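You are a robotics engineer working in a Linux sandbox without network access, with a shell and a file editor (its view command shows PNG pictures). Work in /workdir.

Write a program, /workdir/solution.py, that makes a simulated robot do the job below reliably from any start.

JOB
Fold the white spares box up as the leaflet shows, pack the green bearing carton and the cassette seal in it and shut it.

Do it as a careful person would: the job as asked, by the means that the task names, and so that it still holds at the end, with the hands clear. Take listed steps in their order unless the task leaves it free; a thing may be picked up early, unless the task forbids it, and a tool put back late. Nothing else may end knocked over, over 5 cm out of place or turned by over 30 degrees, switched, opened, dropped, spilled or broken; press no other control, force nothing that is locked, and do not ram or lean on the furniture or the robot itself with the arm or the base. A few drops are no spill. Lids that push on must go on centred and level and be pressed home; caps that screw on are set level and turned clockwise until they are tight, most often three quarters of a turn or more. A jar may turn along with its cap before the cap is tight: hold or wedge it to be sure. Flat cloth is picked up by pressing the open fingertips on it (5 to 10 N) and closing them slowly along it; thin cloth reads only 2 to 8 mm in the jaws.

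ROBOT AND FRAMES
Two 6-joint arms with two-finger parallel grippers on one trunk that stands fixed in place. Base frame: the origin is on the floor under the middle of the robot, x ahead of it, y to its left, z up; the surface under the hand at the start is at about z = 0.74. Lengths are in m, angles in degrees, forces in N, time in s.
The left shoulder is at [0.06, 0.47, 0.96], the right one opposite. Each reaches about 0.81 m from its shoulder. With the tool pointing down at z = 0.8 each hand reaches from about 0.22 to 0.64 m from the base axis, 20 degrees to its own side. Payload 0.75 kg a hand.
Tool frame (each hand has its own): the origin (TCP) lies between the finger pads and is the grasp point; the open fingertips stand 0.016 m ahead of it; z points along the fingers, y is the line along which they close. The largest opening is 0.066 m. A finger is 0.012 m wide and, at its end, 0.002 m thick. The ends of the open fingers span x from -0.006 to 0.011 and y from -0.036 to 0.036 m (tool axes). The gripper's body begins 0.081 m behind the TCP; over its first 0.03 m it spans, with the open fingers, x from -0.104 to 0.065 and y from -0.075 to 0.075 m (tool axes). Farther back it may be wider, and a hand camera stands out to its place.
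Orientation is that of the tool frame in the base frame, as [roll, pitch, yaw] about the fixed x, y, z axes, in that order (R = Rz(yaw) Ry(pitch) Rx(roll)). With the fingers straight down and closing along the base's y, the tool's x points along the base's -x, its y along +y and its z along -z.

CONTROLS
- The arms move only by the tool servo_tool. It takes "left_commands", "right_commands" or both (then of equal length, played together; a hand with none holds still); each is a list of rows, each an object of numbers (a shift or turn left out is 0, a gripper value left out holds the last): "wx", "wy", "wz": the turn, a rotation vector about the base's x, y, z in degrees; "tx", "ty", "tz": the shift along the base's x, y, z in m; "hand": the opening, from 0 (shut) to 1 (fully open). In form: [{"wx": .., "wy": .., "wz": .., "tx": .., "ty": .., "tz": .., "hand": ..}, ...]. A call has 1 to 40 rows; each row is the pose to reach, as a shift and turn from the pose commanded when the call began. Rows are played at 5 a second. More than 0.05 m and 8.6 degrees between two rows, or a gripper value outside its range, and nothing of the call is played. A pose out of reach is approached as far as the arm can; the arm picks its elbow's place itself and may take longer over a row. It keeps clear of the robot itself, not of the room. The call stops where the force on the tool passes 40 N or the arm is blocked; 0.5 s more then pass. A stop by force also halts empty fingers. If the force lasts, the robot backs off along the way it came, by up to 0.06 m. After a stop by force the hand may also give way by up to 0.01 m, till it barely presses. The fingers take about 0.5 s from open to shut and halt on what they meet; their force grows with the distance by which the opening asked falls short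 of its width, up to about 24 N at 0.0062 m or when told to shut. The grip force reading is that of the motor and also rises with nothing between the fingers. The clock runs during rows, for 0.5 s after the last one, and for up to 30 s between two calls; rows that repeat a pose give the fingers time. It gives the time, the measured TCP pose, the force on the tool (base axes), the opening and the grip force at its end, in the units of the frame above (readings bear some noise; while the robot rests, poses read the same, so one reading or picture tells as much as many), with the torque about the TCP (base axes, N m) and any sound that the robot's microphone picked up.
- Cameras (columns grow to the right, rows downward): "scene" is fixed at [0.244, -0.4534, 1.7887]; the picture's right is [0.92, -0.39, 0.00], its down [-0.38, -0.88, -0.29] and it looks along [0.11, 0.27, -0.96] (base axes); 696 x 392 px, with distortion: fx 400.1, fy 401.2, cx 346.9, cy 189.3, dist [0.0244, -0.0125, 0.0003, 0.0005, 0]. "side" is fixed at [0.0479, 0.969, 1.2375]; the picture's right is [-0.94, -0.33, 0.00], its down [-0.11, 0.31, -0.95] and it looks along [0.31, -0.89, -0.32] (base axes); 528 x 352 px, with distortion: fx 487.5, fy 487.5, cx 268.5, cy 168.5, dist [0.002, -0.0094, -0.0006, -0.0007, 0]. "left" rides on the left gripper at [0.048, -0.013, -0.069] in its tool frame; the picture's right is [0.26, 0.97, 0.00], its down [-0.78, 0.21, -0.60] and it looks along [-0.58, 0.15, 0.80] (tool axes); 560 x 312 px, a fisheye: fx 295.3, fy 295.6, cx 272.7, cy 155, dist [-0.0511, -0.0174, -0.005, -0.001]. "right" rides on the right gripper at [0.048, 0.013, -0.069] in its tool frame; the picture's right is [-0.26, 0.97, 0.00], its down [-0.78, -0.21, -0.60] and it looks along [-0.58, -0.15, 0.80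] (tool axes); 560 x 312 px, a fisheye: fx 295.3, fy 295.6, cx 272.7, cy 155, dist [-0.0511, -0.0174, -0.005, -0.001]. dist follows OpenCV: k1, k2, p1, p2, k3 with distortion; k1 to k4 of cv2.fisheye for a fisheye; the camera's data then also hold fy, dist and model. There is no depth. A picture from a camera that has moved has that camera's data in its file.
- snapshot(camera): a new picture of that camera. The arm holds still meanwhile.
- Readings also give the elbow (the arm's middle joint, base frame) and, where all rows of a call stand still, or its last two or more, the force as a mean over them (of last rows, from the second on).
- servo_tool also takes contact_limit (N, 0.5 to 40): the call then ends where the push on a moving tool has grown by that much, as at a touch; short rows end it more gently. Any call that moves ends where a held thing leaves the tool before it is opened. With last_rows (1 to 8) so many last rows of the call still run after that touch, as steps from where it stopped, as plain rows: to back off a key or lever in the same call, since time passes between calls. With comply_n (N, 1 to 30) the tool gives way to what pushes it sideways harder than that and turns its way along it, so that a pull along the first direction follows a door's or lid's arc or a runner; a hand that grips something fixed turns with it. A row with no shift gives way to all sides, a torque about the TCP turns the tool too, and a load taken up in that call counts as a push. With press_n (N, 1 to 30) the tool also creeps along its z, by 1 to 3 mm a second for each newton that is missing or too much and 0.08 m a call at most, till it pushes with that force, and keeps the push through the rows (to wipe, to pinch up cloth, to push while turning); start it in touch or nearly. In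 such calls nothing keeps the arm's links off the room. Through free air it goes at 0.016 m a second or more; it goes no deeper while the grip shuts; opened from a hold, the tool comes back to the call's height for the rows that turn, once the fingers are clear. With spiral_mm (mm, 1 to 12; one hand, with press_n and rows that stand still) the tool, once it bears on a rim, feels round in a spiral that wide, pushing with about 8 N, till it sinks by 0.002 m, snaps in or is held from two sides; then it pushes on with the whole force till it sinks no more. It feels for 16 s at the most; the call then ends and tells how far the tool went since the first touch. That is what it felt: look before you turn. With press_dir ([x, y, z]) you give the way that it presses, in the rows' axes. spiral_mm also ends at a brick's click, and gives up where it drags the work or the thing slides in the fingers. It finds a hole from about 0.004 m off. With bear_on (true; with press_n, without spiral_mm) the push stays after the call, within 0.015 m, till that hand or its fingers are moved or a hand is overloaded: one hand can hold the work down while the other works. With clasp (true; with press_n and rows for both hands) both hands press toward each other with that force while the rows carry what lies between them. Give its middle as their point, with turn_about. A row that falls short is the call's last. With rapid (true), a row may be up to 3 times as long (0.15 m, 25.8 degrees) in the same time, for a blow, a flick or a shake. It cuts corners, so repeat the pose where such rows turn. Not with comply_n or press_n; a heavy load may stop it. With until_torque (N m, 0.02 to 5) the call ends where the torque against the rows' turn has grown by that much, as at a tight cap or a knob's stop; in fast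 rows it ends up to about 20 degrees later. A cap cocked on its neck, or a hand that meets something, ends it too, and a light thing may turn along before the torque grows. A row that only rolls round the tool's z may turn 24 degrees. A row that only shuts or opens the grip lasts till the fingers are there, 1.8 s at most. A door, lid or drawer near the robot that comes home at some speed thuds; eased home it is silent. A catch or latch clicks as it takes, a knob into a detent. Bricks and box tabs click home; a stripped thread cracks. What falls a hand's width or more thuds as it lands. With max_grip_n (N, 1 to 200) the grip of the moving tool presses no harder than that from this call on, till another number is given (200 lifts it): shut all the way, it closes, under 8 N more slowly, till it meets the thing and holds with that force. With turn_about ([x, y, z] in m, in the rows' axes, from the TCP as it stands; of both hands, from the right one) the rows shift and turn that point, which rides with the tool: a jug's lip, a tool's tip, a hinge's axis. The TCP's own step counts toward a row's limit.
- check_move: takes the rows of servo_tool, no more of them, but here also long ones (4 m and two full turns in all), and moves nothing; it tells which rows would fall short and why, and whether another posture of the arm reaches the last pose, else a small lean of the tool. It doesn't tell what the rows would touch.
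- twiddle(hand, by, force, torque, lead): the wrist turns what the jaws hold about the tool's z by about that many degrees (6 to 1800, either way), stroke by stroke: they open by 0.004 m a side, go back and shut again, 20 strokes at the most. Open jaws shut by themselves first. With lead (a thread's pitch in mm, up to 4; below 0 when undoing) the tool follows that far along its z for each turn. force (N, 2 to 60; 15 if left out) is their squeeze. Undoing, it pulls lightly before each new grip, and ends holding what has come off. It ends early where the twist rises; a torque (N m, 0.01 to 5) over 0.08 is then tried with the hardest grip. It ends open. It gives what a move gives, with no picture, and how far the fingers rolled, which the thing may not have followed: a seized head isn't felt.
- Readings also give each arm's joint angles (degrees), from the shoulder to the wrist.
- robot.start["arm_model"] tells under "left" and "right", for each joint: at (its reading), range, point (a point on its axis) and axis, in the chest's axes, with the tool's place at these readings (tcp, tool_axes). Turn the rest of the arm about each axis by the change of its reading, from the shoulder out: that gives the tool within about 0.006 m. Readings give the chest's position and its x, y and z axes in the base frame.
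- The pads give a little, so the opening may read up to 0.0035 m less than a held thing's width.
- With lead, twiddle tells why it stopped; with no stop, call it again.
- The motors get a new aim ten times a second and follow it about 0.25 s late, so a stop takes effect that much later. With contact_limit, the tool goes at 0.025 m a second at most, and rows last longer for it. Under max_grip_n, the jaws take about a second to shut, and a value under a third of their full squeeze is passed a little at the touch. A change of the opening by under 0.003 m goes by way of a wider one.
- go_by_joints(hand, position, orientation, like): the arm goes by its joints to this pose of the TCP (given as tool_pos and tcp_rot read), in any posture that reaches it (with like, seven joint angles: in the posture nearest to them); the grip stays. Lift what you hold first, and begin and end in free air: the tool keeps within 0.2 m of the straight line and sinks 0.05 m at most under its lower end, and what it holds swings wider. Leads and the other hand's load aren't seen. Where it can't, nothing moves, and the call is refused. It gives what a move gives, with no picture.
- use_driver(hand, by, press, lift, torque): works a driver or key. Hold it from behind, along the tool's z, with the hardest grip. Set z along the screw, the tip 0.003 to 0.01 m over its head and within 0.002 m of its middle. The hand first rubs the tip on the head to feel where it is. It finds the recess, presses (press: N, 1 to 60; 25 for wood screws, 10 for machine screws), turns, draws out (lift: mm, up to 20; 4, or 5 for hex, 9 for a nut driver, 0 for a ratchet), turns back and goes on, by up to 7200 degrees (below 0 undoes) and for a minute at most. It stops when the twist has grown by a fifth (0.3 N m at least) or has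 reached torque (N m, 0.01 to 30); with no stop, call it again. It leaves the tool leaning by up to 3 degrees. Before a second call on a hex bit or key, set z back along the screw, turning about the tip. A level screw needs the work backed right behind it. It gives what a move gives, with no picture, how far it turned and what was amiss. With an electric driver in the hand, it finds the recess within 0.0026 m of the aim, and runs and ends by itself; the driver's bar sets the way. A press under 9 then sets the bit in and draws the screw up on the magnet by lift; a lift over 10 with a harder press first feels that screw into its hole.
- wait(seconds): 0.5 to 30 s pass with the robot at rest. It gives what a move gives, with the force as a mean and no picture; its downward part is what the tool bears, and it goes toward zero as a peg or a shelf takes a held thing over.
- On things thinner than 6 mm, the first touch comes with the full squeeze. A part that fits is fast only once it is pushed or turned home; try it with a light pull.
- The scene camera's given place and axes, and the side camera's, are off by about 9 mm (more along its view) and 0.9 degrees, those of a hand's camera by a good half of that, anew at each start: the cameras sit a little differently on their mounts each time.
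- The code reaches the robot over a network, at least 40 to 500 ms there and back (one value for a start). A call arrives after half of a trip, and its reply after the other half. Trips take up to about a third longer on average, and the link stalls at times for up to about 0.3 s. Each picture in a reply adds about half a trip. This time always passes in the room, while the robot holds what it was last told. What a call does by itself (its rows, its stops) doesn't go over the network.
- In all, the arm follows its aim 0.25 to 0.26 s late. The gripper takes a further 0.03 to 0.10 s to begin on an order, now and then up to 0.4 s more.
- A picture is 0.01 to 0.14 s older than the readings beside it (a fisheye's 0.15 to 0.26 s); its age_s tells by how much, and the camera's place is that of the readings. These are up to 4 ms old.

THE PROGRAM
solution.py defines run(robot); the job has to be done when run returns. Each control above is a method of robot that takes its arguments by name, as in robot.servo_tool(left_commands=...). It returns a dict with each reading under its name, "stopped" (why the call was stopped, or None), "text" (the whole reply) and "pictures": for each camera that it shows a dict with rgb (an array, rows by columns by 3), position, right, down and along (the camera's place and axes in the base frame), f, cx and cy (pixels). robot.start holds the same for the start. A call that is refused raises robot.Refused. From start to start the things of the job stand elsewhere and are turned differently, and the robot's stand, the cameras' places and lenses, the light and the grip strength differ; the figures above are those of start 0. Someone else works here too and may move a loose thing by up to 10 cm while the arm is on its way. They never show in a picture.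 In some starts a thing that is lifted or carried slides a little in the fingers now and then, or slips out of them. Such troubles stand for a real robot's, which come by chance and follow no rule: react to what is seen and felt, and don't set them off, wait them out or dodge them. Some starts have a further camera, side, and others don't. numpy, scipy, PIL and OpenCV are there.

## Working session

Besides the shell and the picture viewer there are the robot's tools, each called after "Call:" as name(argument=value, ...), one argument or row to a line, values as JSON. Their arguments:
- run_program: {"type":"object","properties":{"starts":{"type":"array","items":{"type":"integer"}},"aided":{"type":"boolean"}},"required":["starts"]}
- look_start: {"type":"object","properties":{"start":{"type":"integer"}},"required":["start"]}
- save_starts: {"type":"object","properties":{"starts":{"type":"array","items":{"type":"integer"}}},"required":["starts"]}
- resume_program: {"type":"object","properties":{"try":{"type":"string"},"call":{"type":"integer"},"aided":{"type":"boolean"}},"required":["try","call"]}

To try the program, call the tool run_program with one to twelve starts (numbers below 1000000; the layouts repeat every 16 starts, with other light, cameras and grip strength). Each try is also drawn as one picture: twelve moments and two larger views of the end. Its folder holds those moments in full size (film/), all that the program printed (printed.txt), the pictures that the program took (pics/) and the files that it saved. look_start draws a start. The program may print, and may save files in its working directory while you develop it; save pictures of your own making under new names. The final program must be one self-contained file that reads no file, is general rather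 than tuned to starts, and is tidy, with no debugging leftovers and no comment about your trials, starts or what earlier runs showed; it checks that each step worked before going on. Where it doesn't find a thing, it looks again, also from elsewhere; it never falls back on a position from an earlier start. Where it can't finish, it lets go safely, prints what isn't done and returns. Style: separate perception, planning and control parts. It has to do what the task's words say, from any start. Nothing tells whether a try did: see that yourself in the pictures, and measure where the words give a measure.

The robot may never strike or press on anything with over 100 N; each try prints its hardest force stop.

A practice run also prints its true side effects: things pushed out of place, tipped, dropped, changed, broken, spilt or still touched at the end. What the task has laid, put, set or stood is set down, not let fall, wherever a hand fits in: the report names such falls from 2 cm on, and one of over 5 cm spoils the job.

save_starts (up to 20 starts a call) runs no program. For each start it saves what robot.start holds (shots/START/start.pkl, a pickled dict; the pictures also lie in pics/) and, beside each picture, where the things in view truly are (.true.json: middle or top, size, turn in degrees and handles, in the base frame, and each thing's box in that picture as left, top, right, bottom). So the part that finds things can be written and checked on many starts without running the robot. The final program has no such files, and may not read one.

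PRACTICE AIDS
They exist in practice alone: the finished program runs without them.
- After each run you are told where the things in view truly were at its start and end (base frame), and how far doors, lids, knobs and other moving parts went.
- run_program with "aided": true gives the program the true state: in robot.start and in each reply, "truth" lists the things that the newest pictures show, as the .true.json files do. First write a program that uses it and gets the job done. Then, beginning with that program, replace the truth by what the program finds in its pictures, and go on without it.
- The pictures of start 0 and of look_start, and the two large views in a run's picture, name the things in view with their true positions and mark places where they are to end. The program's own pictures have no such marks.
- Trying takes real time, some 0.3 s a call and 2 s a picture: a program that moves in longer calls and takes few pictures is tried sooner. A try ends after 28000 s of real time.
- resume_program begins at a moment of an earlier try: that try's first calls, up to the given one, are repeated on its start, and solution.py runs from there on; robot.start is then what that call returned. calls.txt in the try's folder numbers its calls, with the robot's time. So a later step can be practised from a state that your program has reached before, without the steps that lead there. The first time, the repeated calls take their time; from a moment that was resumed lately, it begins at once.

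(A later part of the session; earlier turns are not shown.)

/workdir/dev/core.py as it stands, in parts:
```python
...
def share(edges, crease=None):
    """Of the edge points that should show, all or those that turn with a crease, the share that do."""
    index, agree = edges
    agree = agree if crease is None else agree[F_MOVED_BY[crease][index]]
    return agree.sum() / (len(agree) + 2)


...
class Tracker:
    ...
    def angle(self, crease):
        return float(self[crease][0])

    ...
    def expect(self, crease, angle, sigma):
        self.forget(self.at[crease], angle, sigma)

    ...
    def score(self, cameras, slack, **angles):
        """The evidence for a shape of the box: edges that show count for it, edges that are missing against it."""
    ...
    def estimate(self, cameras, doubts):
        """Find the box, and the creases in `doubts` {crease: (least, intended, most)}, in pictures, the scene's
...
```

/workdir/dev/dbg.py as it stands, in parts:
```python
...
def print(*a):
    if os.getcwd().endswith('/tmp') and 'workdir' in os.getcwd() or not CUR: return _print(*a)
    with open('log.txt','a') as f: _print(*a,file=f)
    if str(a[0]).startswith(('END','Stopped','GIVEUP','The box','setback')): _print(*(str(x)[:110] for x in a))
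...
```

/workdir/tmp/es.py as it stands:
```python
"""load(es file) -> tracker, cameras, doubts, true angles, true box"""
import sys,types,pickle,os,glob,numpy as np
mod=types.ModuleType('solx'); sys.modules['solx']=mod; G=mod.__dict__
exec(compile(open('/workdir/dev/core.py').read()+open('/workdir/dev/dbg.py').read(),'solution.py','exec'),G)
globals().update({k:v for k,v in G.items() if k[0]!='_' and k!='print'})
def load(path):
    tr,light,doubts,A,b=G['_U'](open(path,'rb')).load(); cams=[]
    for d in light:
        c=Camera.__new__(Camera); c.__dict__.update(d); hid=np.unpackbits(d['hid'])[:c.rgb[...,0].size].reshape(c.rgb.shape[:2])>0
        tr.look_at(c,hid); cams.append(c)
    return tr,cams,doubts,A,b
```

```bash
cd /workdir; cat > tmp/lg.sh <<'E'
#!/bin/bash
# lg.sh run from to [width]
sed -e 's/  */ /g' -e 's/ mv |//' -e 's/the force on the tool.*//' -e 's/\[ /[/g' -e 's/ [0-9.]*s$//' /workdir/runs/$1/log.txt | awk "/^== $2 /{f=1} /^== $3 /{f=0} f" | cut -c1-${4:-170}
E
chmod +x tmp/lg.sh; tmp/lg.sh 053_start15 9 10; tmp/lg.sh 053_start11 9 10 | head -32
```

```text
== 9 roll the inner wall over until its tabs click: call 383 t=939.00
 386 est s0.91/164 r0.88/51 box [404.2 -243.1 -0.1] err [7.2 2.9 0.9]
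 388 r [98 -22 20] e[0.7 -2.2 0.4] F[7 4 -1] w2 far=86 ffe=84 fw=1 near=86 [402 -246 742 -1 0]
 389 r [67 105 20] e[2.2 -4.1 0.1] F[-10 -8 6] w2 [370 -134 741 8 0]
 390 r [97 -22 17] e[-0.3 -1.9 -3.2] F[-2 -3 2] w30 [370 -134 741 8 0]
 393 est s0.97/339 box [374.6 -130.7 8.8] err [4.6 3.3 0.8]
 396 est s0.96/276 r0.83/60 box [375. -130.6 8.7] err [5. 3.4 0.7]
 398 r [-18 -37 5] e[-0.5 -0.8 0.8] F[1 4 26] w0 [370 -134 741 8 0]
 402 est s0.98/255 l0.67/60 box [375.1 -130.9 8.7] err [5.1 3.1 0.7]
 405 l [-18 98 11] e[-3.3 -0.6 -2.6] F[2 0 6] w8 far=88 ffe=90 front=90 inner=109 near=88 nfe=90 rim=71 [370 -135 741 8 0]
 pin right room -2 tilt 43 to 91 br 32 tip [85. 100. 60.] other:-2(b25) far:14(b3) (0.4s)
 409 est s0.96/148 r0.63/38 box [374.2 -133. 8.7] err [4.2 3. 0.7] rim=58~2.1T71 inner=121~2.1T109 ffe=81~1.2T90 near=82~0.8T88 nfe=82~1.1T90
 415 r [84 101 59] e[-1.1 1.1 -0.8] F[1 3 14] w0 [370 -136 742 8 0]
 417 r [83 99 59] e[-2.5 -0.9 -0.8] F[6 9 17] w0 [368 -138 741 8 0]
 418 r [82 98 59] e[-3.1 -1.4 -0.7] F[3 9 24] w0 [367 -138 741 7 0]
 419 r [82 98 59] e[-3.3 -1.6 -0.8] F[3 10 28] w0 [367 -138 741 7 0]
 420 r [82 98 59] e[-3.4 -1.7 -0.9] F[3 12 31] w0 [367 -138 741 7 0]
 421 l [-19 98 11] e[-5.6 -2.7 -2.7] F[-5 10 3] w8 [367 -138 741 7 0]
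 422 l [-19 98 11] e[-5.6 -2.7 -2.6] F[-2 2 -1] w8 [366 -138 741 7 0]
 423 l [-19 98 11] e[-5.6 -2.7 -2.6] F[-1 2 -1] w8 [366 -138 742 7 0]
 ! 424 ['heard: click, click']
 424 l [-21 97 11] e[-6.8 -3.3 -3.1] F[-1 0 0] w9 inner=100 rim=81 [366 -139 741 7 0]
 425 l [-15 101 11] e[-1.6 0.4 -2.5] F[-7 12 1] w50 inner=98 [366 -139 741 7 0]
 429 est s0.95/355 box [370.2 -137.5 7.7] err [4.2 3.5 0.7] front=72~1.0(0.82) rim=12~7.0(0.82) inner=79~9.2(0.78)
 432 est s0.94/291 r0.40/78 box [370.4 -137.5 7.7] err [4.4 3.5 0.7] front=73~0.8T90 rim=11~6.4T82 inner=78~8.1T97 ffe=81~1.9T90 nfe=82~2.2T90
 436 r [-20 -39 6] e[-2.4 -3. 1.1] F[-3 1 32] w0 [366 -140 741 7 0]
 440 est s0.99/234 l0.66/56 box [370.6 -137.3 7.7] err [4.6 2.7 0.7] front=73~0.7T90 rim=12~3.2T82 ffe=82~1.7T90 nfe=83~1.3T90
 442 l [-30 99 5] e[0.4 0.6 -9.1] F[-5 15 5] w8 [366 -140 741 7 0]
 446 est s0.98/142 r0.54/39 box [367.7 -140.5 8.2] err [4.7 2.5 0.2] rim=58~2.1T82 inner=121~2.1T98 ffe=82~1.8T90 nfe=83~1.4T90
 448 r [84 88 47] e[-1.8 -12.2 -12.6] F[1 1 3] w0 rim=82 [363 -144 742 8 0]
 450 r [77 79 33] e[-8.2 -21. -27. ] F[-1 1 3] w0 [363 -144 742 8 0]
 451 r [74 77 28] e[-11.6 -23.3 -32. ] F[2 3 5] w0 [363 -144 742 8 0]
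 452 r [71 74 23] e[-14.2 -26.3 -36.6] F[0 2 9] w0 [363 -144 741 8 0]
 453 r [69 72 21] e[-16. -28. -38.8] F[0 2 9] w0 [363 -144 741 8 0]
 454 l [-29 99 5] e[-3.6 -2.5 -8.8] F[-1 4 4] w8 [363 -144 741 8 0]
 455 l [-29 99 5] e[-3.5 -2.7 -8.8] F[7 -9 6] w9 [363 -144 741 8 0]
 456 l [-29 99 5] e[-3.7 -2.7 -8.9] F[5 -8 7] w9 [363 -144 741 8 0]
 457 l [-32 97 5] e[-5.7 -4.4 -8.8] F[6 -10 6] w11 rim=80 [366 -144 741 7 0]
 458 l [-31 97 5] e[-5.5 -4.5 -8.8] F[1 -3 3] w11 [367 -145 741 8 0]
 459 l [-32 98 5] e[-6.1 -3.7 -8.8] F[-6 12 2] w11 inner=99 [367 -144 741 8 0]
 460 l [-32 97 5] e[-6.3 -4.6 -8.9] F[4 -8 4] w12 [368 -144 741 8 0]
 461 l [-32 97 5] e[-6.1 -4.7 -8.7] F[0 0 3] w8 [368 -145 741 8 0]
 462 l [-33 97 5] e[-6.8 -4.3 -8.8] F[6 -11 6] w10 [368 -145 741 7 0]
 463 l [-32 97 6] e[-6.5 -4.4 -7.9] F[-6 11 1] w11 [370 -145 741 7 0]
 464 l [-33 97 6] e[-7. -4.6 -7.8] F[1 -5 0] w13 [371 -145 742 7 0]
 465 l [-26 102 8] e[-0.3 -0. -5.7] F[-4 10 2] w50 [371 -144 741 7 0]
 469 est s0.95/346 box [372. -144.7 6.5] err [5. 3.3 0.5] front=72~1.0(0.83) rim=15~7.1(0.82) inner=65~9.5(0.83)
 side_grip right room 5 tilt 3 to -180 br -90 tip [102. -20. 70.] far:5(b3) joints:18(b0) (0.0s)
 472 est s0.95/236 r0.94/108 box [372. -144.9 6.4] err [5. 3.1 0.4] front=72~0.8T90 rim=14~6.2T79 inner=67~8.3T100 ffe=82~2.0T90 nfe=83~2.5T90
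 side_grip right room 6 tilt 3 to 180 br 90 tip [102. -20. 70.] far:6(b8) joints:17(b0) (0.0s)
 477 r [96 -21 19] e[-1.6 -1.5 -1.2] F[9 5 0] w2 [367 -148 744 6 1]
 478 r [100 -4 18] e[1.6 -3.5 -1.6] F[-10 -8 4] w2 [369 -134 744 8 1]
 479 r [98 -20 18] e[0.2 -0.1 -1.7] F[-7 -6 1] w30 [369 -134 742 8 0]
 482 est s0.96/357 box [373.3 -130.8 8.8] err [4.3 3.2 0.8]
 485 est s0.95/291 r0.42/78 box [373.4 -130.8 8.8] err [4.4 3.2 0.8] front=73~0.8T90 rim=13~5.5T79 inner=70~7.2T100 ffe=83~2.3T90 nfe=83~3.2T90
 487 r [-19 -38 5] e[-1.9 -1.9 0.8] F[-3 -1 34] w0 [369 -133 741 8 0]
 491 est s0.99/234 l0.69/59 box [373.9 -130. 8.8] err [4.9 3. 0.8] front=73~0.7T90 rim=14~3.0T79 inner=92~2.6T100 ffe=82~1.7T90 nfe=83~1.2T90
 493 l [-36 100 8] e[-5.5 0.9 -5.8] F[-8 15 3] w8 [369 -133 741 8 0]
 497 est s0.94/152 r0.69/36 box [371.4 -132.7 8.7] err [4.4 3.3 0.7] rim=58~2.1T80 inner=121~2.1T101 ffe=82~1.6T90 nfe=83~1.3T90
 503 r [84 85 42] e[-1.7 -14.6 -17.9] F[1 1 4] w0 [367 -136 742 8 0]
 505 r [76 79 32] e[-9.1 -21. -27.6] F[3 5 3] w0 inner=101 [367 -136 742 8 0]
 506 r [72 75 26] e[-13. -25.1 -33.2] F[2 3 7] w0 [367 -136 742 8 0]
 507 r [68 71 20] e[-17.2 -28.9 -39.2] F[1 3 7] w0 [367 -137 742 8 0]
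 508 r [67 68 18] e[-18.6 -31.5 -41.9] F[-7 -2 10] w0 [367 -137 742 8 0]
 509 l [-35 98 8] e[-7.9 -2.6 -5.8] F[4 -6 1] w8 [368 -137 742 8 0]
 510 l [-35 98 8] e[-7.8 -2.5 -5.9] F[-1 2 0] w9 [368 -137 742 8 0]
 511 l [-35 98 8] e[-7.7 -2.5 -5.8] F[2 -5 0] w9 [368 -137 742 8 0]
 512 l [-34 99 8] e[-6.8 -2.3 -5.5] F[0 -2 1] w9 [376 -136 742 7 0]
 513 l [-35 98 8] e[-7.2 -2.5 -5.5] F[0 1 0] w10 rim=78 [376 -136 742 7 0]
 514 l [-35 98 8] e[-7.2 -2.5 -5.4] F[-1 2 0] w11 [376 -136 741 7 0]
 515 l [-35 98 8] e[-7.2 -2.5 -5.4] F[-1 2 0] w11 [376 -136 742 7 0]
 516 l [-35 98 8] e[-7.4 -2.5 -5.4] F[3 -5 1] w8 [376 -136 742 8 0]
 517 l [-34 98 8] e[-6.9 -2.4 -5.4] F[3 -5 0] w9 inner=103 [377 -136 742 8 0]
 518 l [-35 98 8] e[-7.7 -2.7 -5.4] F[3 -4 0] w12 [377 -136 742 7 0]
 519 l [-35 98 8] e[-8. -2.6 -5.4] F[-3 6 0] w14 [377 -136 742 7 0]
 520 l [-29 102 12] e[-1.3 0.7 -1.4] F[-5 10 1] w51 [377 -135 742 7 0]
 524 est s0.96/353 box [376. -142.1 7.2] err [4. 2.9 0.2] front=73~1.0(0.80) rim=12~7.0(0.81) inner=81~9.2(0.77)
Stopped: tries used. Not done: roll the inner wall over until its tabs click; crease the lid; raise the back wall; fold in the far wing; fold in the near wing; fold in th
END call 524 t None {'front': 73, 'rim': 12, 'inner': 81, 'back': 0, 'lid': 0, 'flap': 0, 'far': 91, 'ffe': 83, 'fbe': 86, 'fw': 0, 'near': 87, 'nfe': 83, 'nbe': 87, 'nw'
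== 9 roll the inner wall over until its tabs click: call 370 t=948.00
 373 est s0.89/281 r0.77/47 box [402.4 -246.4 -0.5] err [-2.6 1.6 0.5]
 375 r [97 -22 19] e[-1. -2.4 -0.8] F[10 5 0] w2 far=86 ffe=83 nfe=82 [406 -247 741 -1 0]
 376 r [69 107 19] e[2.6 -5.7 -0.6] F[-10 -8 4] w2 [377 -134 741 8 0]
 377 r [97 -21 19] e[-0.2 -1.5 -0.6] F[-10 -7 1] w30 [377 -134 741 8 0]
 380 est s0.89/355 box [373.5 -132.6 8.7] err [-3.5 1.4 0.7]
 380 bearing carton by scene: True q0.67 [0.4099 0.0823 -5. ] true ([0.411, 0.088, 0.754], -12.0)
 roll left room 5 tilt 28 to -90 br 180 tip [-15. 214. 39.] block0:5(b23) joints:7(b0) (0.0s)
 383 est s0.84/255 r0.81/58 box [373.5 -132.5 8.7] err [-3.5 1.5 0.7]
 385 r [-18 -37 5] e[-0.5 -0.7 0.6] F[-1 2 29] w0 [378 -133 741 8 0]
 389 est s0.84/273 l0.60/68 box [374.2 -132.1 8.7] err [-3.8 0.9 0.7]
 392 l [-17 97 10] e[-2.1 -1.7 -3.7] F[-6 16 6] w8 far=88 ffe=90 front=90 inner=114 near=88 nfe=90 rim=66 [378 -133 741 8 0]
 pin right room -5 tilt 0 to -19 br -19 tip [83. 97. 56.] other:-5(b25) joints:5(b0) (0.4s)
 396 est s0.90/166 r0.52/25 box [375.4 -134.3 8.4] err [-1.6 1.7 -0.6] rim=58~2.1T66 inner=121~2.1T114 ffe=83~1.2T90 nfe=84~1.1T90
 pin right room -1 tilt 43 to 91 br 32 tip [85. 100. 60.] other:-1(b25) far:14(b3) (0.4s)
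 400 r [81 98 59] e[-4.1 -1.5 -1. ] F[-1 0 20] w0 [377 -136 743 9 1]
 402 r [81 97 59] e[-4.4 -2.4 -1.1] F[1 7 18] w0 [377 -136 742 9 0]
 403 r [80 97 58] e[-4.9 -2.4 -1.4] F[3 10 25] w0 [377 -136 741 9 0]
 404 r [80 87 48] e[-5.1 -13.4 -12.1] F[1 2 11] w0 inner=109 rim=71 [377 -136 742 9 0]
 405 r [68 75 21] e[-17. -25.1 -38.6] F[-4 1 13] w0 [377 -136 742 9 0]
 406 l [-20 97 10] e[-4. -4.3 -4. ] F[0 3 4] w8 [377 -136 742 9 0]
 407 l [-20 97 10] e[-3.9 -4.2 -3.7] F[-4 11 3] w9 [377 -136 742 9 0]
 408 l [-20 96 8] e[-4.1 -4.6 -5.8] F[8 -10 5] w9 [377 -136 741 9 0]
 409 l [-23 97 8] e[-6.3 -4.1 -6. ] F[1 0 2] w9 inner=116 rim=63 [385 -134 742 10 1]
 410 l [-23 97 8] e[-6.4 -4. -6.2] F[1 -1 2] w10 [385 -134 742 10 0]
 411 l [-23 97 7] e[-6.4 -4.3 -6.4] F[2 0 2] w12 inner=114 [385 -133 742 10 0]
 412 l [-23 97 7] e[-6.4 -4.2 -6.4] F[0 2 2] w11 [386 -134 742 10 0]
 413 l [-23 96 7] e[-6.6 -4.6 -6.9] F[2 0 3] w8 inner=116 [387 -135 742 10 0]
 414 l [-24 96 6] e[-7.8 -5.1 -7.3] F[6 -10 4] w9 inner=118 [388 -135 742 10 0]
 415 l [-25 96 5] e[-9. -4.8 -8.5] F[-1 2 0] w12 rim=60 [388 -134 742 9 0]
 416 l [-25 96 5] e[-9.1 -4.6 -8.6] F[-3 6 1] w11 [389 -134 742 9 0]
 417 l [-19 102 6] e[-2.9 0.7 -7.7] F[-5 8 -1] w50 front=85 inner=87 rim=49 [388 -122 742 8 0]
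```

```bash
cd /workdir; for s in 2 4 13 0 6; do echo "--- $s"; tmp/lg.sh 053_start$s 9 10 150 | awk '/ l \[/{f=1} f' | awk '{print} /front=[0-9]*~/{exit}' | sed -e 's/ e\[[^]]*\]//' -e 's/err \[[^]]*\]//' -e 's/ [fn]fe=[0-9~.T]*//g' ; done
```

```text
--- 2
 460 l [-16 97 11] F[-4 10 7] w8 far=88 front=90 inner=113 near=88 rim=67 [369 -139 741 8 0]
 choose pin right failed -7
 option 681 [-4.] worst q [37. 58. 65. 51. 51. -50.] tip [85. 100. 60.] other:-4(b25) far:14(b3)
 option 671 [-6.] worst q [37. 57. 68. 52. 50. 9.] tip [79. 99. 59.] other:-6(b25) far:19(b3)
setback: the right hand finds no posture with enough room
 462 l [-20 93 10] F[-2 2 3] w25 inner=104 rim=56 [366 -136 741 8 0]
 466 est s0.90/365 box [371. -127.2 8.7]  front=47~1.0(0.98) rim=46~6.6(0.98) inner=51~9.8(0.96)
--- 4
 391 l [-17 98 8] F[-7 18 7] w8 far=88 front=90 inner=110 rim=70 [373 -126 741 9 0]
 pin right room -1 tilt 0 to -19 br -19 tip [83. 96. 56.] other:-1(b28) joints:5(b0) (0.4s)
 395 est s0.99/160 r0.62/32 box [367.1 -137.8 8. ]  rim=58~2.1T70 inner=121~2.1T110
 pin right room -2 tilt 43 to 91 br 33 tip [85. 100. 60.] other:-2(b25) far:14(b3) (0.4s)
 399 r [81 88 46] F[2 1 2] w0 [367 -134 742 9 1]
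 401 r [76 78 31] F[4 3 2] w0 [367 -134 742 9 0]
 402 r [71 73 25] F[1 1 4] w0 [367 -134 742 9 0]
 403 r [70 71 22] F[-2 2 7] w0 [367 -134 742 9 0]
 404 r [67 68 18] F[-1 2 7] w0 [367 -134 741 9 0]
 405 l [-17 98 8] F[1 0 0] w8 [367 -134 742 9 0]
 406 l [-17 98 8] F[2 -3 0] w9 [367 -134 742 9 0]
 407 l [-17 98 8] F[-1 1 0] w9 [367 -134 742 9 0]
 408 l [-16 98 8] F[6 -10 -1] w10 inner=115 rim=64 [371 -133 742 9 1]
 409 l [-16 99 9] F[-1 0 0] w10 [373 -132 743 9 1]
 410 l [-16 98 9] F[7 -9 3] w9 [374 -132 741 9 0]
 411 l [-16 98 9] F[-3 4 0] w10 [375 -131 742 9 0]
 412 l [-16 98 9] F[1 0 1] w8 inner=112 rim=69 [375 -132 743 9 1]
 413 l [-16 99 8] F[2 -3 0] w9 inner=117 rim=63 [376 -131 742 10 0]
 414 l [-16 99 8] F[-2 3 0] w10 [376 -131 742 10 0]
 415 l [-17 99 8] F[0 2 0] w17 inner=110 rim=60 [375 -128 741 10 0]
 416 l [-11 103 7] F[2 -2 0] w50 far=86 front=57 inner=69 rim=40 [377 -129 742 9 0]
 420 est s0.86/386 box [373.5 -144.2 9.1]  front=46~1.4(0.93) rim=54~6.8(0.93) inner=108~12.1(0.88)
--- 13
 467 l [-49 94 21] F[-8 15 16] w8 far=88 front=91 inner=122 rim=58 [403 -117 741 8 0]
 471 est s0.96/132 r0.53/43 box [401.3 -118.4 8.9] 
 474 r [73 95 56] F[1 1 16] w0 inner=119 rim=60 [404 -120 743 9 1]
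 476 r [66 77 28] F[-6 -4 2] w0 [404 -120 743 9 1]
 477 r [65 70 21] F[0 0 3] w0 [404 -120 743 9 1]
 478 r [64 65 13] F[1 1 3] w0 [404 -120 743 9 1]
 479 r [62 61 8] F[1 1 2] w0 [404 -120 743 9 1]
 480 l [-50 96 21] F[0 0 1] w8 [404 -120 743 9 1]
 481 l [-50 96 21] F[0 0 0] w9 [404 -120 743 9 1]
 482 l [-50 96 21] F[1 0 0] w9 [404 -120 743 9 1]
 483 l [-50 96 21] F[-1 0 0] w10 rim=55 [405 -119 742 9 0]
 484 l [-50 96 21] F[0 0 0] w10 [405 -119 742 9 0]
 485 l [-50 96 21] F[0 0 0] w12 [404 -119 742 9 0]
 486 l [-50 96 21] F[0 0 0] w12 rim=54 [404 -119 741 9 0]
 487 l [-50 97 21] F[-1 3 -1] w8 inner=122 rim=58 [405 -119 743 9 1]
 488 l [-50 97 21] F[-1 1 -1] w10 rim=55 [406 -117 742 10 0]
 489 l [-50 97 21] F[-4 8 -1] w12 [406 -116 742 10 0]
 490 l [-50 97 21] F[0 1 0] w12 rim=52 [406 -117 742 10 0]
 491 l [-49 99 17] F[-6 8 2] w50 front=88 inner=104 rim=46 [406 -116 741 9 0]
 495 est s0.90/343 box [396.7 -114.8 7.7]  front=49~1.2(0.83) rim=48~6.9(0.85) inner=109~12.1(0.82)
--- 0
 433 l [-17 97 9] F[-7 16 7] w8 far=88 front=90 inner=114 near=88 rim=66 [375 -135 741 8 0]
 pin right room -6 tilt 0 to -19 br -19 tip [83. 96. 56.] other:-6(b25) joints:5(b0) (0.4s)
 437 est s1.00/192 r0.50/16 box [370.9 -136.6 9.1]  rim=58~2.1T66 inner=121~2.1T114
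 pin right room -5 tilt 43 to 90 br 32 tip [85. 100. 60.] other:-5(b25) far:14(b3) (0.4s)
 439 r [85 90 51] F[3 3 10] w0 [374 -139 742 9 0]
 441 r [78 76 32] F[-4 -2 2] w0 [374 -139 742 9 0]
 442 r [75 72 25] F[2 1 4] w0 [374 -139 742 9 0]
 443 r [72 69 21] F[1 2 5] w0 [374 -139 742 9 0]
 444 r [69 67 17] F[-6 -2 6] w0 [374 -139 741 9 0]
 445 l [-15 98 10] F[-5 10 0] w9 [374 -139 742 9 0]
 446 l [-15 98 10] F[-5 11 0] w9 [374 -139 742 9 0]
 447 l [-15 98 10] F[-6 10 1] w9 [374 -139 742 9 0]
 448 l [-15 98 11] F[1 1 0] w10 inner=117 rim=61 [375 -138 742 9 0]
 449 l [-15 98 11] F[0 1 0] w10 [375 -138 742 8 0]
 450 l [-15 98 11] F[-1 1 0] w12 [375 -137 742 8 0]
 451 l [-15 98 11] F[-1 0 0] w13 inner=115 [375 -137 742 8 0]
 452 l [-14 98 11] F[-1 0 0] w8 inner=118 [376 -138 742 8 0]
 453 l [-14 98 11] F[0 1 0] w9 [377 -139 742 8 0]
 454 l [-14 98 11] F[0 0 1] w15 inner=114 rim=57 [377 -136 741 8 0]
 455 l [-14 98 11] F[0 1 0] w13 inner=118 [378 -137 742 8 0]
 ! 456 stopped in row 2 (left hand): the held thing left the tool; the commanded pose i []
setback: stopped in row 2 (left hand): the held thing left the tool; the commanded pose is now the measured one
 457 l [-14 98 11] F[-5 9 0] w33 front=88 inner=98 rim=50 [377 -127 742 8 0]
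 459 r [71 65 18] F[0 0 -4] w16 far=85 front=51 inner=70 near=85 rim=38 [390 -125 742 14 0]
 463 est s0.87/423 box [388.9 -122.8 13.7]  front=43~2.3(0.89) rim=86~6.6(0.94) inner=37~7.4(0.93)
--- 6
 403 l [-18 96 11] F[3 -3 8] w8 far=88 front=90 inner=110 near=88 rim=70 [365 -136 741 8 0]
 pin right room -5 tilt 0 to -19 br -19 tip [83. 97. 56.] other:-5(b25) joints:5(b0) (0.4s)
 407 est s0.94/171 r0.62/26 box [368.6 -131.6 9.1]  rim=58~2.1T70 inner=121~2.1T110
 pin right room -4 tilt 43 to 91 br 32 tip [85. 100. 60.] other:-4(b25) far:14(b3) (0.4s)
 410 r [82 86 41] F[1 1 1] w0 [364 -138 742 8 0]
 412 r [80 78 33] F[-3 -1 3] w0 [364 -138 742 8 0]
 413 r [77 75 28] F[-1 0 6] w0 [364 -138 742 8 0]
 414 r [74 73 24] F[-3 0 10] w0 [364 -138 742 8 0]
 415 r [73 72 22] F[-1 2 10] w0 [364 -138 741 8 0]
 416 l [-16 97 11] F[0 0 0] w8 [364 -138 742 8 0]
 417 l [-16 97 11] F[0 -1 0] w9 [364 -138 742 8 0]
 418 l [-16 96 11] F[2 0 0] w9 [364 -138 742 8 0]
 419 l [-15 97 11] F[0 0 -1] w9 inner=115 rim=64 [370 -137 742 9 0]
 420 l [-15 97 11] F[2 -1 0] w9 [371 -136 742 9 0]
 421 l [-15 97 11] F[1 -1 -1] w9 [372 -136 742 9 0]
 422 l [-15 97 11] F[0 -1 -1] w12 inner=114 rim=62 [372 -135 741 9 0]
 423 l [-15 97 11] F[1 -1 0] w8 inner=116 [372 -136 742 9 0]
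 424 l [-15 97 11] F[1 -1 0] w9 [373 -136 742 9 0]
 425 l [-15 97 11] F[0 0 0] w10 [373 -136 742 9 0]
 426 l [-15 97 11] F[0 -1 -1] w13 inner=113 [373 -134 741 9 0]
 427 l [-14 99 11] F[-1 5 1] w50 front=85 inner=87 rim=48 [371 -125 741 8 0]
 431 est s0.83/429 box [373.1 -135.3 9.1]  front=43~1.3(0.98) rim=57~6.5(0.98) inner=101~11.6(0.96)
```

```bash
cd /workdir; sed -n '/^class Tracker/,$p' dev/c_percept.py | sed -n '/def look_at/,$p'
```

```text
    def look_at(self, camera, hidden):
        """Work out a picture's brightness and tints, free of its camera's colour cast; NaN where it is hidden."""
        rgb = camera.rgb + 4.0
        tints = np.log(gaussian_filter(rgb, (1.2, 1.2, 0) if camera.fisheye else (0.8, 0.8, 0)))
        tints -= tints[..., 1:2]
        camera.tints = np.where(hidden[..., None], np.nan, tints - self.casts.setdefault(camera.name, np.median(tints[~hidden], 0)))
        camera.warm = camera.tints[..., 0] - camera.tints[..., 2]
        camera.plain = gaussian_filter(np.log(rgb.mean(2)), 0.7)
        camera.light = np.where(hidden, np.nan, camera.plain)

    def place(self, camera):
        """Put a camera where the filter has it; return how its shift and turn follow from the state."""
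        A = np.zeros((6, len(self.x)))
        if camera.name == "scene":
            error = self["scene"] + self["scene jitter"]
            camera.place, camera.axes = camera.given[0] + error[:3], from_rotvec(error[3:]) @ camera.given[1]
            A[:, self.at["scene"]] = A[:, self.at["scene jitter"]] = np.diag([1, 1, 1, RAD, RAD, RAD])
            return A
        hand = camera.name
        (tcp, R), (place, axes), mount = self.tool_pose(hand, camera.q), camera_mount(hand), self[hand + " mount"]
        camera.place, camera.axes = tcp + R @ (place + mount[:3]), R @ from_rotvec(mount[3:]) @ axes
        _, _, points, directions = self.arms[hand].kin.forward(camera.q + self[hand + " joints"])
        A[:, self.at[hand + " joints"]] = RAD * np.c_[np.cross(directions, camera.place - points), directions].T
        A[:3, self.at[hand + " tool"]] = A[:3, self.at[hand + " mount"][:3]] = R
        A[3:, self.at[hand + " mount"][3:]] = RAD * R
        A[:3, self.at[hand + " local"][:3]] = np.eye(3)
        A[:, self.at[hand + " local"][3:]] = RAD * np.c_[np.cross(np.eye(3), camera.place - tcp), np.eye(3)].T
        return A

    def hidden(self, camera):
        """Mask of what the robot covers in a picture, and of a fisheye's dark rim."""
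        mask = np.zeros(camera.rgb.shape[:2], np.uint8)
        for hand, arm in self.arms.items():
            if hand == camera.name:
                tcp, R = self.tool_pose(hand, camera.q)
                for side in (-1, 1):
                    hull = finger_hull(side, camera.width)
                    for k in (0, 4, 8):
                        cloud = hull[k:k + 8, None] + (hull[k:k + 8] - hull[k:k + 8, None]) * 0.5
                        pixels = camera.project(tcp + cloud.reshape(-1, 3) @ R.T)
                        cv2.fillConvexPoly(mask, cv2.convexHull(np.clip(pixels, -2e3, 2e3).astype(np.int32)), 1)
                continue
            tcp, R = self.tool_pose(hand, arm.q)
            joints = arm.kin.forward(arm.q + self[hand + " joints"])[2]
            balls = hand_balls(hand, arm.width)
            balls = [(tcp + R @ b[:3], b[3] + 0.002) for b in balls] + [
                (a + (b - a) * u, 0.04 + 0.03 * near_elbow) for a, b in (joints[1:3], joints[[3, 2]])
                for u, near_elbow in zip(np.linspace(0, 1, 13), np.linspace(0, 1, 13) ** 2)]
            for centre, radius in balls:
                sight = centre - camera.place
                if unit(sight) @ camera.axes[:, 2] > 0.3 and np.linalg.norm(sight) > 1.2 * radius:
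                    u = unit(np.cross(sight, camera.axes[:, 1]))
                    a = np.linspace(0, 2 * np.pi, 12)[:, None]
                    ring = centre + radius * (np.cos(a) * u + np.sin(a) * np.cross(unit(sight), u))
                    cv2.fillConvexPoly(mask, cv2.convexHull(camera.project(ring).astype(np.int32)), 1)
        if camera.fisheye:
            v, u = np.indices(mask.shape)
            mask[np.hypot(u - camera.centre[0], v - camera.centre[1]) > 0.9 * camera.focal[0]] = 1
        return cv2.dilate(mask, np.ones((5, 5) if camera.fisheye else (3, 3), np.uint8)) > 0

    # ---- fitting

    def fit(self, measure, reaches):
        """Update the state by `measure(reach)`: errors and their slopes in units of their scatter, and weights."""
        x0, information = self.x.copy(), np.linalg.inv(self.P)
        for reach in reaches:
            error, H, weight = measure(reach)
            step = np.zeros(len(x0))
            for _ in range(4):
                w = weight / (1 + (error - H @ step) ** 2) ** 1.5 / 4
                total = information + H.T @ (H * w[:, None])
                step = np.linalg.solve(total, H.T @ (w * error) - information @ (self.x - x0))
            self.x = self.x + step
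        self.P = np.linalg.inv(total)
        return (np.abs(error - H @ step) < 2) & (weight > 0)

    def fit_fingers(self, camera):
        """Find where the hand's camera sits by the outline of the open fingers; return the share that fits."""
        hand, rows = camera.name, []
        for s in (-1, 1):
            for a, b, n in (((4.8, -0.3, 16), (-4.8, -0.3, 16), 6), ((-4.8, -0.3, 16), (-15.6, 2.7, -14), 14),
                            ((4.8, 1.9, 16), (10.9, 14.9, -14), 14)):
                a, b, inside = (np.array([x, s * (500 * camera.width + y), z]) / 1000 for x, y, z in (a, b, (0, 5, 0)))
                rows += [(a + (b - a) * u, unit(b - a), unit(a + (b - a) * u - inside))
                         for u in (np.arange(n) + 1.2) / (n + 1.4)]
        edge = [np.array(column) for column in zip(*rows)]

        def outline():
            self.place(camera)
            tcp, R = self.tool_pose(hand, camera.q)
            points = tcp + edge[0] @ R.T
            return (R, points, *camera.normals(points, edge[1] @ R.T, edge[2] @ R.T))

        def measure(reach):
            R, points, pixels, normal = outline()
            offsets = np.arange(-reach - 1.5, reach + 1.6, 0.5)
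            light = np.exp(profiles(camera.plain, pixels, normal, offsets))
            error, height = peaks((light[:, 4:] - light[:, :-4]) / light[:, :-4] ** 0.5, offsets[2:-2])
            slope, H = -camera.gradient(points, normal), np.zeros((len(points), len(self.x)))
            H[:, self.at[hand + " mount"]] = np.c_[slope @ R, RAD * np.cross(points - camera.place, slope) @ R]
            return error / max(0.6, reach / 4), H / max(0.6, reach / 4), 1.0 * (height > 1.5)

        _, _, pixels, normal = outline()
        shifts = np.mgrid[-40:41:2, -40:41:2].reshape(2, -1).T
        dark = np.minimum(camera.plain, np.percentile(camera.plain, 8) + 0.9)
        spots = [(pixels + k * normal + shifts[:, None]).round().astype(int) for k in (5, -5)]
        outer, inner = (dark[s[..., 1].clip(0, len(dark) - 1), s[..., 0]] for s in spots)
        shift = shifts[(outer - inner).sum(1).argmax()]
        x0, information = self.x.copy(), np.linalg.inv(self.P)
        index = self.at[hand + " mount"][:3]
        slide = -(camera.axes[:, :2] @ (shift / camera.focal) * 0.095) @ self.tool_pose(hand, camera.q)[1]
        self.x[index] += slide
        self.P[index, index] += 0.004 ** 2
        share = self.fit(measure, (12, 8, 5, 3, 2)).mean()
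        if share < 0.6:
            self.x, self.P = x0, np.linalg.inv(information)
        return share

    def features(self, camera, frames):
        """The points on the card's edges that a picture should show, and the mark that each should make."""
        Rs, ts = (np.array([frame[i] for frame in frames.values()]) for i in (0, 1))
        points, tangents, outward = (np.einsum("nij,nj->ni", Rs[F_PANEL], a) for a in (F_POINT, F_TANGENT, F_NORMAL))
        points, face, parent = points + ts[F_PANEL], Rs[F_PANEL, :, 2], Rs[F_PARENT, :, 2]
        distance = np.linalg.norm(points - camera.place, axis=1)
        sight, scale = (points - camera.place) / distance[:, None], camera.focal[0] / distance
        facing = -(face * sight).sum(1)
        ridge = F_CUT & (-(outward * sight).sum(1) * CARD * scale > (1.0 if camera.fisheye else 0.55))
        flat = ~F_CUT & ((face * parent).sum(1) > 0.985)
        bent = ~F_CUT & ~flat
        outward[bent] = unit(0.2 * outward[bent] - face[bent] - parent[bent])
        points += np.where(bent[:, None], outward, face * (np.sign(facing) * ~ridge)[:, None]) * CARD / 2
        pixels, normal = camera.normals(points, tangents, outward)
        seen = (pixels > 3).all(1) & (pixels < np.array(camera.light.shape[::-1]) - 4).all(1) & (sight @ camera.axes[:, 2] > 0.4)
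        seen &= (ridge | bent | (np.abs(facing) > 0.15)) & (np.abs((tangents * sight).sum(1)) < 0.85)
        k = np.nonzero(seen)[0]
        if not len(k):
            return k, points[k], pixels[k], normal[k], k
        reach, hit = first_hit(frames, camera.place, sight[k])
        beside = camera.rays(pixels[k] + np.clip(0.003 * scale[k], 2.5, 8)[:, None] * normal[k])
        before_table = np.isinf(first_hit(frames, camera.place, beside)[0])
        on_table = camera.place[0] + beside[:, 0] * (TABLE_Z - camera.place[2]) / beside[:, 2] > self.table_edge
        lit = ~bent[k] & (face[k, 2] * np.sign(facing[k]) > 0.7)
        mark = np.select([ridge[k], flat[k], before_table & lit, before_table & on_table], [RIDGE, GROOVE, BRIGHT, WARM], -1)
        keep = (mark >= 0) & ((reach > distance[k] - 0.006) | (hit == F_PANEL[k]))
        k = k[keep]
        return k, points[k], pixels[k], normal[k], mark[keep]

    def in_pixels(self, camera, length):
        """About how many pixels a length on the box takes up."""
        distance = np.linalg.norm(self["box"][:3] - camera.place)
        return length * camera.focal[0] / (min(distance, 0.2) if camera.fisheye else distance)

    def measure_box(self, camera, reach, chosen):
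        """Find each edge within `reach` of where it should be."""
        A, frames = self.place(camera), self.frames()
        index, points, pixels, normal, mark = self.features(camera, frames)
        span = max(self.in_pixels(camera, reach), 2.5)
        offsets, score = strength(camera, pixels, normal, mark, span + 0.5)
        error, height = peaks(score * np.exp(-0.5 * (offsets / span) ** 2), offsets)
        slope = camera.gradient(points, normal)
        H = -np.c_[slope, np.cross(points - camera.place, slope)] @ A
        H[:, :6] += np.c_[slope, RAD * np.cross(points - self["box"][:3], slope)]
        for name in CREASES:
            R, t = frames[name]
            lever = np.cross(points - R @ PANELS[name].pivot - t, slope) @ (R @ PANELS[name].axis)
            H[:, self.at[name][0]] = RAD * lever * F_MOVED_BY[name][index]
        weight = np.clip(1.5 * height - 0.5, 0, 1) * np.array([1, 1, 0.5, 0.5 * (reach < 0.006)])[mark]
        clear, scatter = ~np.isnan(score[:, len(offsets) // 2]) & chosen[index], max(0.6, span / 4)
        camera.marks = index[clear], pixels[clear], mark[clear]
        return error[clear] / scatter, H[clear] / scatter, weight[clear]

    def fit_box(self, cameras, reach, without=()):
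        """Fit the box to pictures; return the edge points that should show, and which of them do."""
        chosen = ~np.any([F_MOVED_BY[name] for name in without] + [F_PANEL < 0], 0)

        def measure(reach):
            return map(np.concatenate, zip(*[self.measure_box(camera, reach, chosen) for camera in cameras]))

        agree = self.fit(measure, [r for r in np.geomspace(0.04, 0.004, 9) if r <= reach] + [0.003, 0.003])
        for camera in cameras:
            self.place(camera)
        index, mark = (np.concatenate([camera.marks[i] for camera in cameras]) for i in (0, 2))
        self.agree = agree
        return index[mark != GROOVE], agree[mark != GROOVE]

    def score(self, cameras, slack, **angles):
        """The evidence for a shape of the box: edges that show count for it, edges that are missing against it."""
        frames, total = self.frames(**angles), 0.0
        for camera in cameras:
            _, _, pixels, normal, mark = self.features(camera, frames)
            span = self.in_pixels(camera, slack)
            offsets, score = strength(camera, *(a[mark != GROOVE] for a in (pixels, normal, mark)), span)
            shown = (np.clip(score, 0, 1) * (1 - 0.4 * (offsets / (span + 0.5)) ** 2)).max(1)
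            total += np.nansum(shown - 0.45)
        return total

    def trial(self, cameras, reach, guess, without=()):
        """Fit from a guess {index in the state: value}; return score, state and edges, and change nothing."""
        kept = self.x.copy(), self.P.copy()
        self.x[list(guess)] = list(guess.values())
        edges = self.fit_box(cameras, reach, without)
        result = (self.score(cameras, 0.002), self.x, self.P, edges)
        self.x, self.P = kept
        for camera in cameras:
            self.place(camera)
        return result

    def search_table(self, camera, turns):
        """The place on the table where the box's silhouette, turned by one of `turns`, fits the scene picture best."""
        (light, xs, ys), warm = top_view(camera, camera.light, TABLE_Z), top_view(camera, camera.warm, TABLE_Z)[0]
        table = (xs > self.table_edge)[:, None] & (xs < 0.7)[:, None] & (ys > -0.7) & (ys < 0.3)
        card = (np.clip((light - np.nanpercentile(light[table], 35)) / 0.4, 0, 1) +
                np.clip((warm - np.nanpercentile(warm[table], 35)) / 0.04, 0, 1) * (xs > self.table_edge)[:, None])
        card, best = np.nan_to_num(card - 0.9).astype(np.float32), (-np.inf,)
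        middle, frames, cell = self["box"][:3], self.frames(), xs[1] - xs[0]
        for twist in turns:
            shape = np.zeros((241, 241), np.uint8)
            for name, (R, t) in frames.items():
                corners = (PANELS[name].outline @ R.T + t - middle) @ rot_z(twist).T + middle - camera.place
                shadow = camera.place + corners * ((TABLE_Z - camera.place[2]) / corners[:, 2:]) - middle
                cv2.fillConvexPoly(shape, (shadow[:, 1::-1] / cell + 120).round().astype(np.int32), 1)
            inner, outer = (change(shape, np.ones((9, 9), np.uint8)) for change in (cv2.erode, cv2.dilate))
            pattern = 2.0 * shape - 0.8 * inner - outer
            score = cv2.filter2D(card, -1, pattern.astype(np.float32), borderType=cv2.BORDER_CONSTANT)[xs < 0.64]
            i, j = np.unravel_index(score.argmax(), score.shape)
            best = max(best, (score[i, j], xs[i], ys[j], wrap(self["box"][5] + twist)))
        return np.array(best[1:])

    def find_blank(self, camera):
        """Find the table's edge and the flat blank in the scene picture; return the share of its edges that show."""
        self.table_edge = find_table_edge(camera)
        self.x[PLACE] = 0.43, -0.15, 0
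        self.forget(PLACE, self.search_table(camera, np.arange(-180, 180, 3)), [0.1, 0.1, 20])
        return share(self.fit_box([camera], 0.02))

    def search_folds(self, cameras, doubts):
        """The likeliest few sets of angles for the creases in `doubts`."""
        random, names = np.random.default_rng(0), list(doubts)
        low, intended, high = np.array(list(doubts.values()), float).T
        kept = [[self.angle(name) for name in names], intended]
        for slack, count, part in ((0.009, 18, 0.0), (0.006, 10, 0.15), (0.004, 8, 0.06)):
            shape = (count * len(names), len(names))
            samples = np.array(kept)[random.integers(len(kept), size=shape[0])]
            fresh = samples + random.normal(0, part * (high - low), shape) if part else np.where(
                random.random(shape) < 0.3 * (len(names) > 1), samples, random.uniform(low, high, shape))
            samples = np.r_[kept, np.clip(fresh, low, high)]
            scores = [self.score(cameras, slack, **dict(zip(names, sample))) for sample in samples]
            kept = samples[np.argsort(scores)[::-1][:4]]
        return [{self.at[name][0]: angle for name, angle in zip(names, sample)} for sample in kept[:3]]

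    def estimate(self, cameras, doubts):
        """Find the box, and the creases in `doubts` {crease: (least, intended, most)}, in pictures, the scene's
        first; return the edges as `fit_box` does."""
        def best_of(results):
            return max(results, key=lambda result: result[0])

        for name, (least, _, most) in doubts.items():
            self.expect(name, self.angle(name), (most - least) / 10)
        placed = self.trial(cameras[:1], 0.017, {}, doubts)
        if share(placed[3]) < 0.65:
            guess = dict(zip(PLACE, self.search_table(cameras[0], np.arange(-48, 49, 3))))
            placed = best_of([placed, self.trial(cameras[:1], 0.013, guess, doubts)])
        self.x[PLACE] = placed[1][PLACE]
        best = self.trial(cameras, 0.013 if doubts else 0.008, {})
        if doubts and min(share(best[3], name) for name in doubts) < 0.75:
            best = best_of([best] + [self.trial(cameras, 0.008, guess) for guess in self.search_folds(cameras, doubts)])
        self.x, self.P = best[1:3]
        for camera in cameras:
            self.place(camera)
        return self.recheck(cameras, best[3])

    def recheck(self, cameras, edges):
        """Where a folded crease fits badly, see whether another angle fits much better."""
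        for name in CREASES:
            if self.angle(name) > 8 and share(edges, name) < 0.55:
                angles = self.angle(name) + np.arange(-21, 22, 3)
                scores = [self.score(cameras, 0.003, **{name: angle}) for angle in angles]
                if max(scores) > scores[7] + 10:
                    self.expect(name, angles[np.argmax(scores)], 3)
                    edges = self.fit_box(cameras, 0.006)
        return edges
```

```bash
cd /workdir; tmp/lg.sh 053_start8 3 4 150 | head -24; tmp/lg.sh 053_start13 3 4 150; tmp/lg.sh 053_start0 7 8 150 | grep -v ' est .*box [^a-z]*err [^a-z]*$' 
```

```text
== 3 raise the near side: call 228 t=535.00
 231 est s0.95/233 r0.94/83 box [434.1 -232. -17.8] err [5.1 3. 0.2] ffe=-14~2.2T-7
 ! 233 stopped in row 9 (right hand): 
setback: stopped in row 9 (right hand): 
 234 r [-119 -39 8] e[0.9 0. -0.2] F[1 1 1] w54 [432 -234 741 -19 0]
 237 est s0.97/281 box [437.1 -231.4 -18.3] err [5.1 2.6 0.7] near=23~1.3(0.97)T24 nfe=1~2.1(0.89) nbe=-0~1.9(0.90)T0
 239 est s0.98/278 r0.84/192 box [437. -231.5 -18.3] err [5. 2.5 0.7] near=23~0.9(0.95)T24 nfe=1~1.3(0.88) nbe=-0~1.8(0.90)T0
 243 est s0.97/217 r0.87/92 box [437.2 -231.5 -18.2] err [5.2 2.5 0.8]
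 ! 247 stopped in row 9 (right hand): 
setback: stopped in row 9 (right hand): 
 248 r [-120 -40 9] e[-0.1 -0.6 -0. ] F[-1 -1 0] w54 [437 -234 741 -20 0]
 251 est s1.00/274 box [441.9 -231.7 -19. ] err [4.9 2.3 1. ] near=23~1.3(0.97)T24 nfe=1~2.1(0.89) nbe=-1~1.9(0.90)T0
 253 est s1.00/272 r0.87/187 box [441.8 -231.7 -19. ] err [4.8 2.3 1. ] near=23~0.9(0.98)T24 nfe=1~1.1(0.94) nbe=-1~1.8(0.90)T0
 257 est s0.99/221 r0.96/83 box [441.8 -231.7 -18.9] err [4.8 2.3 1.1]
 265 r [-98 -45 33] e[-0.8 -4.7 -3.5] F[7 6 -3] w2 near=90 nbe=-11 nfe=-11 [435 -234 742 -20 0]
 266 r [-98 -44 35] e[-0.9 -3.6 -1.4] F[6 5 -4] w30 near=86 [435 -234 742 -20 0]
 269 est s0.97/301 box [440.1 -231.1 -18.8] err [5.1 2.9 1.2] near=88~0.6(0.89)T86 nfe=-2~2.4(0.23) nbe=-10~1.6(0.77)T-11
Stopped: tries used. Not done: raise the near side; fold in the far back ear; fold in the near back ear; fold in the far front ear; fold in the near f
END call 269 t None {'front': 0, 'rim': 0, 'inner': 0, 'back': 0, 'lid': 0, 'flap': 0, 'far': 86, 'ffe': -7, 'fbe': -7, 'fw': 0, 'near': 88, 'nfe': -2
== 3 raise the near side: call 289 t=630.30
 292 est s1.00/239 r0.99/84 box [463.1 -230.7 -16.6] err [-2.9 1.3 0.4]
 ! 295 stopped in row 9 (right hand): 
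setback: stopped in row 9 (right hand): 
 296 r [-120 -40 10] e[0.2 -0.2 -0.1] F[1 1 2] w50 [472 -231 741 -17 0]
 299 est s1.00/321 box [468.6 -230.4 -17.3] err [-3.4 0.6 -0.3] near=22~1.3(0.97)T23 nfe=0~2.1(0.89) nbe=0~1.9(0.89)T0
 301 est s0.95/330 r0.75/207 box [468.7 -230.3 -17.3] err [-3.3 0.7 -0.3] near=21~0.8(0.68)T23 nfe=3~2.1(0.89) nbe=-16~1.9(0.20)T0
 side_fold right room 5 tilt 0 to -90 br -90 tip [-119. -40. 4.] joints:5(b0) table:9(b14) (0.1s)
 305 est s0.99/236 r0.83/104 box [468.8 -230.4 -17.2] err [-3.2 0.6 -0.2] nbe=-16~1.8T0
 313 r [-100 -41 35] e[-2.5 -1.1 -1.7] F[6 4 -4] w2 near=90 nbe=-12 nfe=-12 [468 -231 742 -18 0]
 314 r [-99 -41 36] e[-1.9 -0.6 -0.1] F[4 2 -5] w30 near=88 [468 -231 742 -18 0]
 317 est s0.97/357 box [465.3 -229.7 -17.4] err [-2.7 1.3 0.6] near=87~0.7(0.89)T88 nfe=-15~1.9(0.85) nbe=1~2.5(0.15)T-12
== 7 fold in the near front ear: call 348 t=994.50
 357 r [-98 -23 18] e[-0.9 -2.6 -1.9] F[-3 -3 2] w2 near=87 [396 -232 742 0 0]
 358 r [-93 -36 19] e[-2.3 -0.9 -1.4] F[5 6 -3] w2 [402 -245 742 0 0]
 359 r [-99 -21 19] e[-2. -1.4 -0.8] F[4 4 -4] w30 [402 -245 742 0 0]
 371 l [70 189 6] e[0.3 0.5 0. ] F[-6 5 15] w0 near=85 [402 -245 742 0 0]
 378 r [-50 111 30] e[0.2 3.5 1.9] F[-5 -6 2] w24 nfe=78 [400 -243 742 0 0]
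 382 est s0.88/330 box [398.9 -239.8 -0. ] err [-0.1 2.2 -0. ] nfe=82~1.9(0.77)
 384 est s0.88/330 r0.95/103 box [398.9 -239.7 0. ] err [-0.1 2.3 0. ] nfe=81~1.5(0.88)
 387 est s0.88/330 r0.76/229 box [398.8 -239.8 0. ] err [-0.2 2.2 0. ] nfe=80~1.4(0.88)
```

```bash
cd /workdir; cat > tmp/t11.py <<'E'
import sys; sys.path.insert(0,'/workdir/tmp'); sys.path.insert(0,'/workdir/dev')
from es import *
CL={'front':(86,89.5,93),'rim':(72,80,88),'inner':(92,99,106)}; SP={'front':(44,51,58),'rim':(25,34,42),'inner':(65,72,80)}
for s in (15,4,11,2,6,0,13):
  k=0
  for f in sorted(glob.glob(f'/workdir/runs/053_start{s}/es_*')):
    tr,cams,d,A,b=load(f)
    if 'rim' not in d or d['front'][1]<80 : continue
    k+=1
    if k>2: break
    out=f'{s} {f[-7:-4]} n{len(cams)} T{[round(A.get(n,-1)) for n in CL]}'
    for H in (CL,SP):
        tr,cams,d,A,b=load(f)
        for n,v in H.items(): tr.expect(n,v[1],1)
        for n in ('far front ear','near front ear'): tr.expect(n,90 if H is CL else 83,2)
        e=tr.estimate(cams,H); out+=f' | {[round(tr.angle(n)) for n in CL]} sh {share(e,"front"):.2f} all {share(e):.2f} sc {tr.score(cams,.002):.0f}'
    print(out)
E
python tmp/t11.py
```

```text
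15 429 n1 T[-1, -1, -1] | [88, 86, 102] sh 0.81 all 0.90 sc 164 | [73, 38, 66] sh 0.75 all 0.92 sc 170
15 469 n1 T[-1, -1, -1] | [89, 86, 103] sh 0.86 all 0.91 sc 162 | [73, 41, 69] sh 0.69 all 0.89 sc 164
4 420 n1 T[-1, -1, -1] | [104, 80, 99] sh 0.46 all 0.80 sc 130 | [51, 32, 76] sh 0.96 all 0.91 sc 161
4 422 n2 T[-1, -1, -1] | [103, 73, 102] sh 0.00 all 0.70 sc 119 | [53, 30, 78] sh 0.88 all 0.90 sc 194
11 421 n1 T[-1, -1, -1] | [103, 80, 99] sh 0.62 all 0.89 sc 131 | [51, 34, 72] sh 0.78 all 0.96 sc 159
11 423 n2 T[-1, -1, -1] | [74, 82, 106] sh 0.59 all 0.83 sc 160 | [51, 36, 73] sh 0.90 all 0.95 sc 214
2 466 n1 T[-1, -1, -1] | [88, 113, 107] sh 0.67 all 0.79 sc 124 | [49, 34, 72] sh 0.98 all 0.89 sc 161
2 505 n1 T[-1, -1, -1] | [86, 72, 98] sh 0.02 all 0.71 sc 81 | [47, 33, 72] sh 0.98 all 0.89 sc 149
6 431 n1 T[-1, -1, -1] | [104, 88, 96] sh 0.60 all 0.78 sc 120 | [50, 34, 72] sh 0.91 all 0.87 sc 136
6 433 n2 T[-1, -1, -1] | [104, 80, 99] sh 0.32 all 0.68 sc 117 | [49, 34, 72] sh 0.92 all 0.89 sc 196
0 463 n1 T[-1, -1, -1] | [101, 78, 98] sh 0.93 all 0.93 sc 157 | [53, 36, 74] sh 0.94 all 0.97 sc 191
0 465 n2 T[-1, -1, -1] | [102, 83, 99] sh 0.46 all 0.77 sc 165 | [53, 36, 75] sh 0.95 all 0.91 sc 256
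13 495 n1 T[-1, -1, -1] | [89, 80, 99] sh 0.03 all 0.83 sc 115 | [51, 34, 72] sh 0.89 all 0.98 sc 155
13 497 n2 T[-1, -1, -1] | [88, 72, 104] sh 0.03 all 0.75 sc 122 | [50, 33, 72] sh 0.92 all 0.97 sc 195
```

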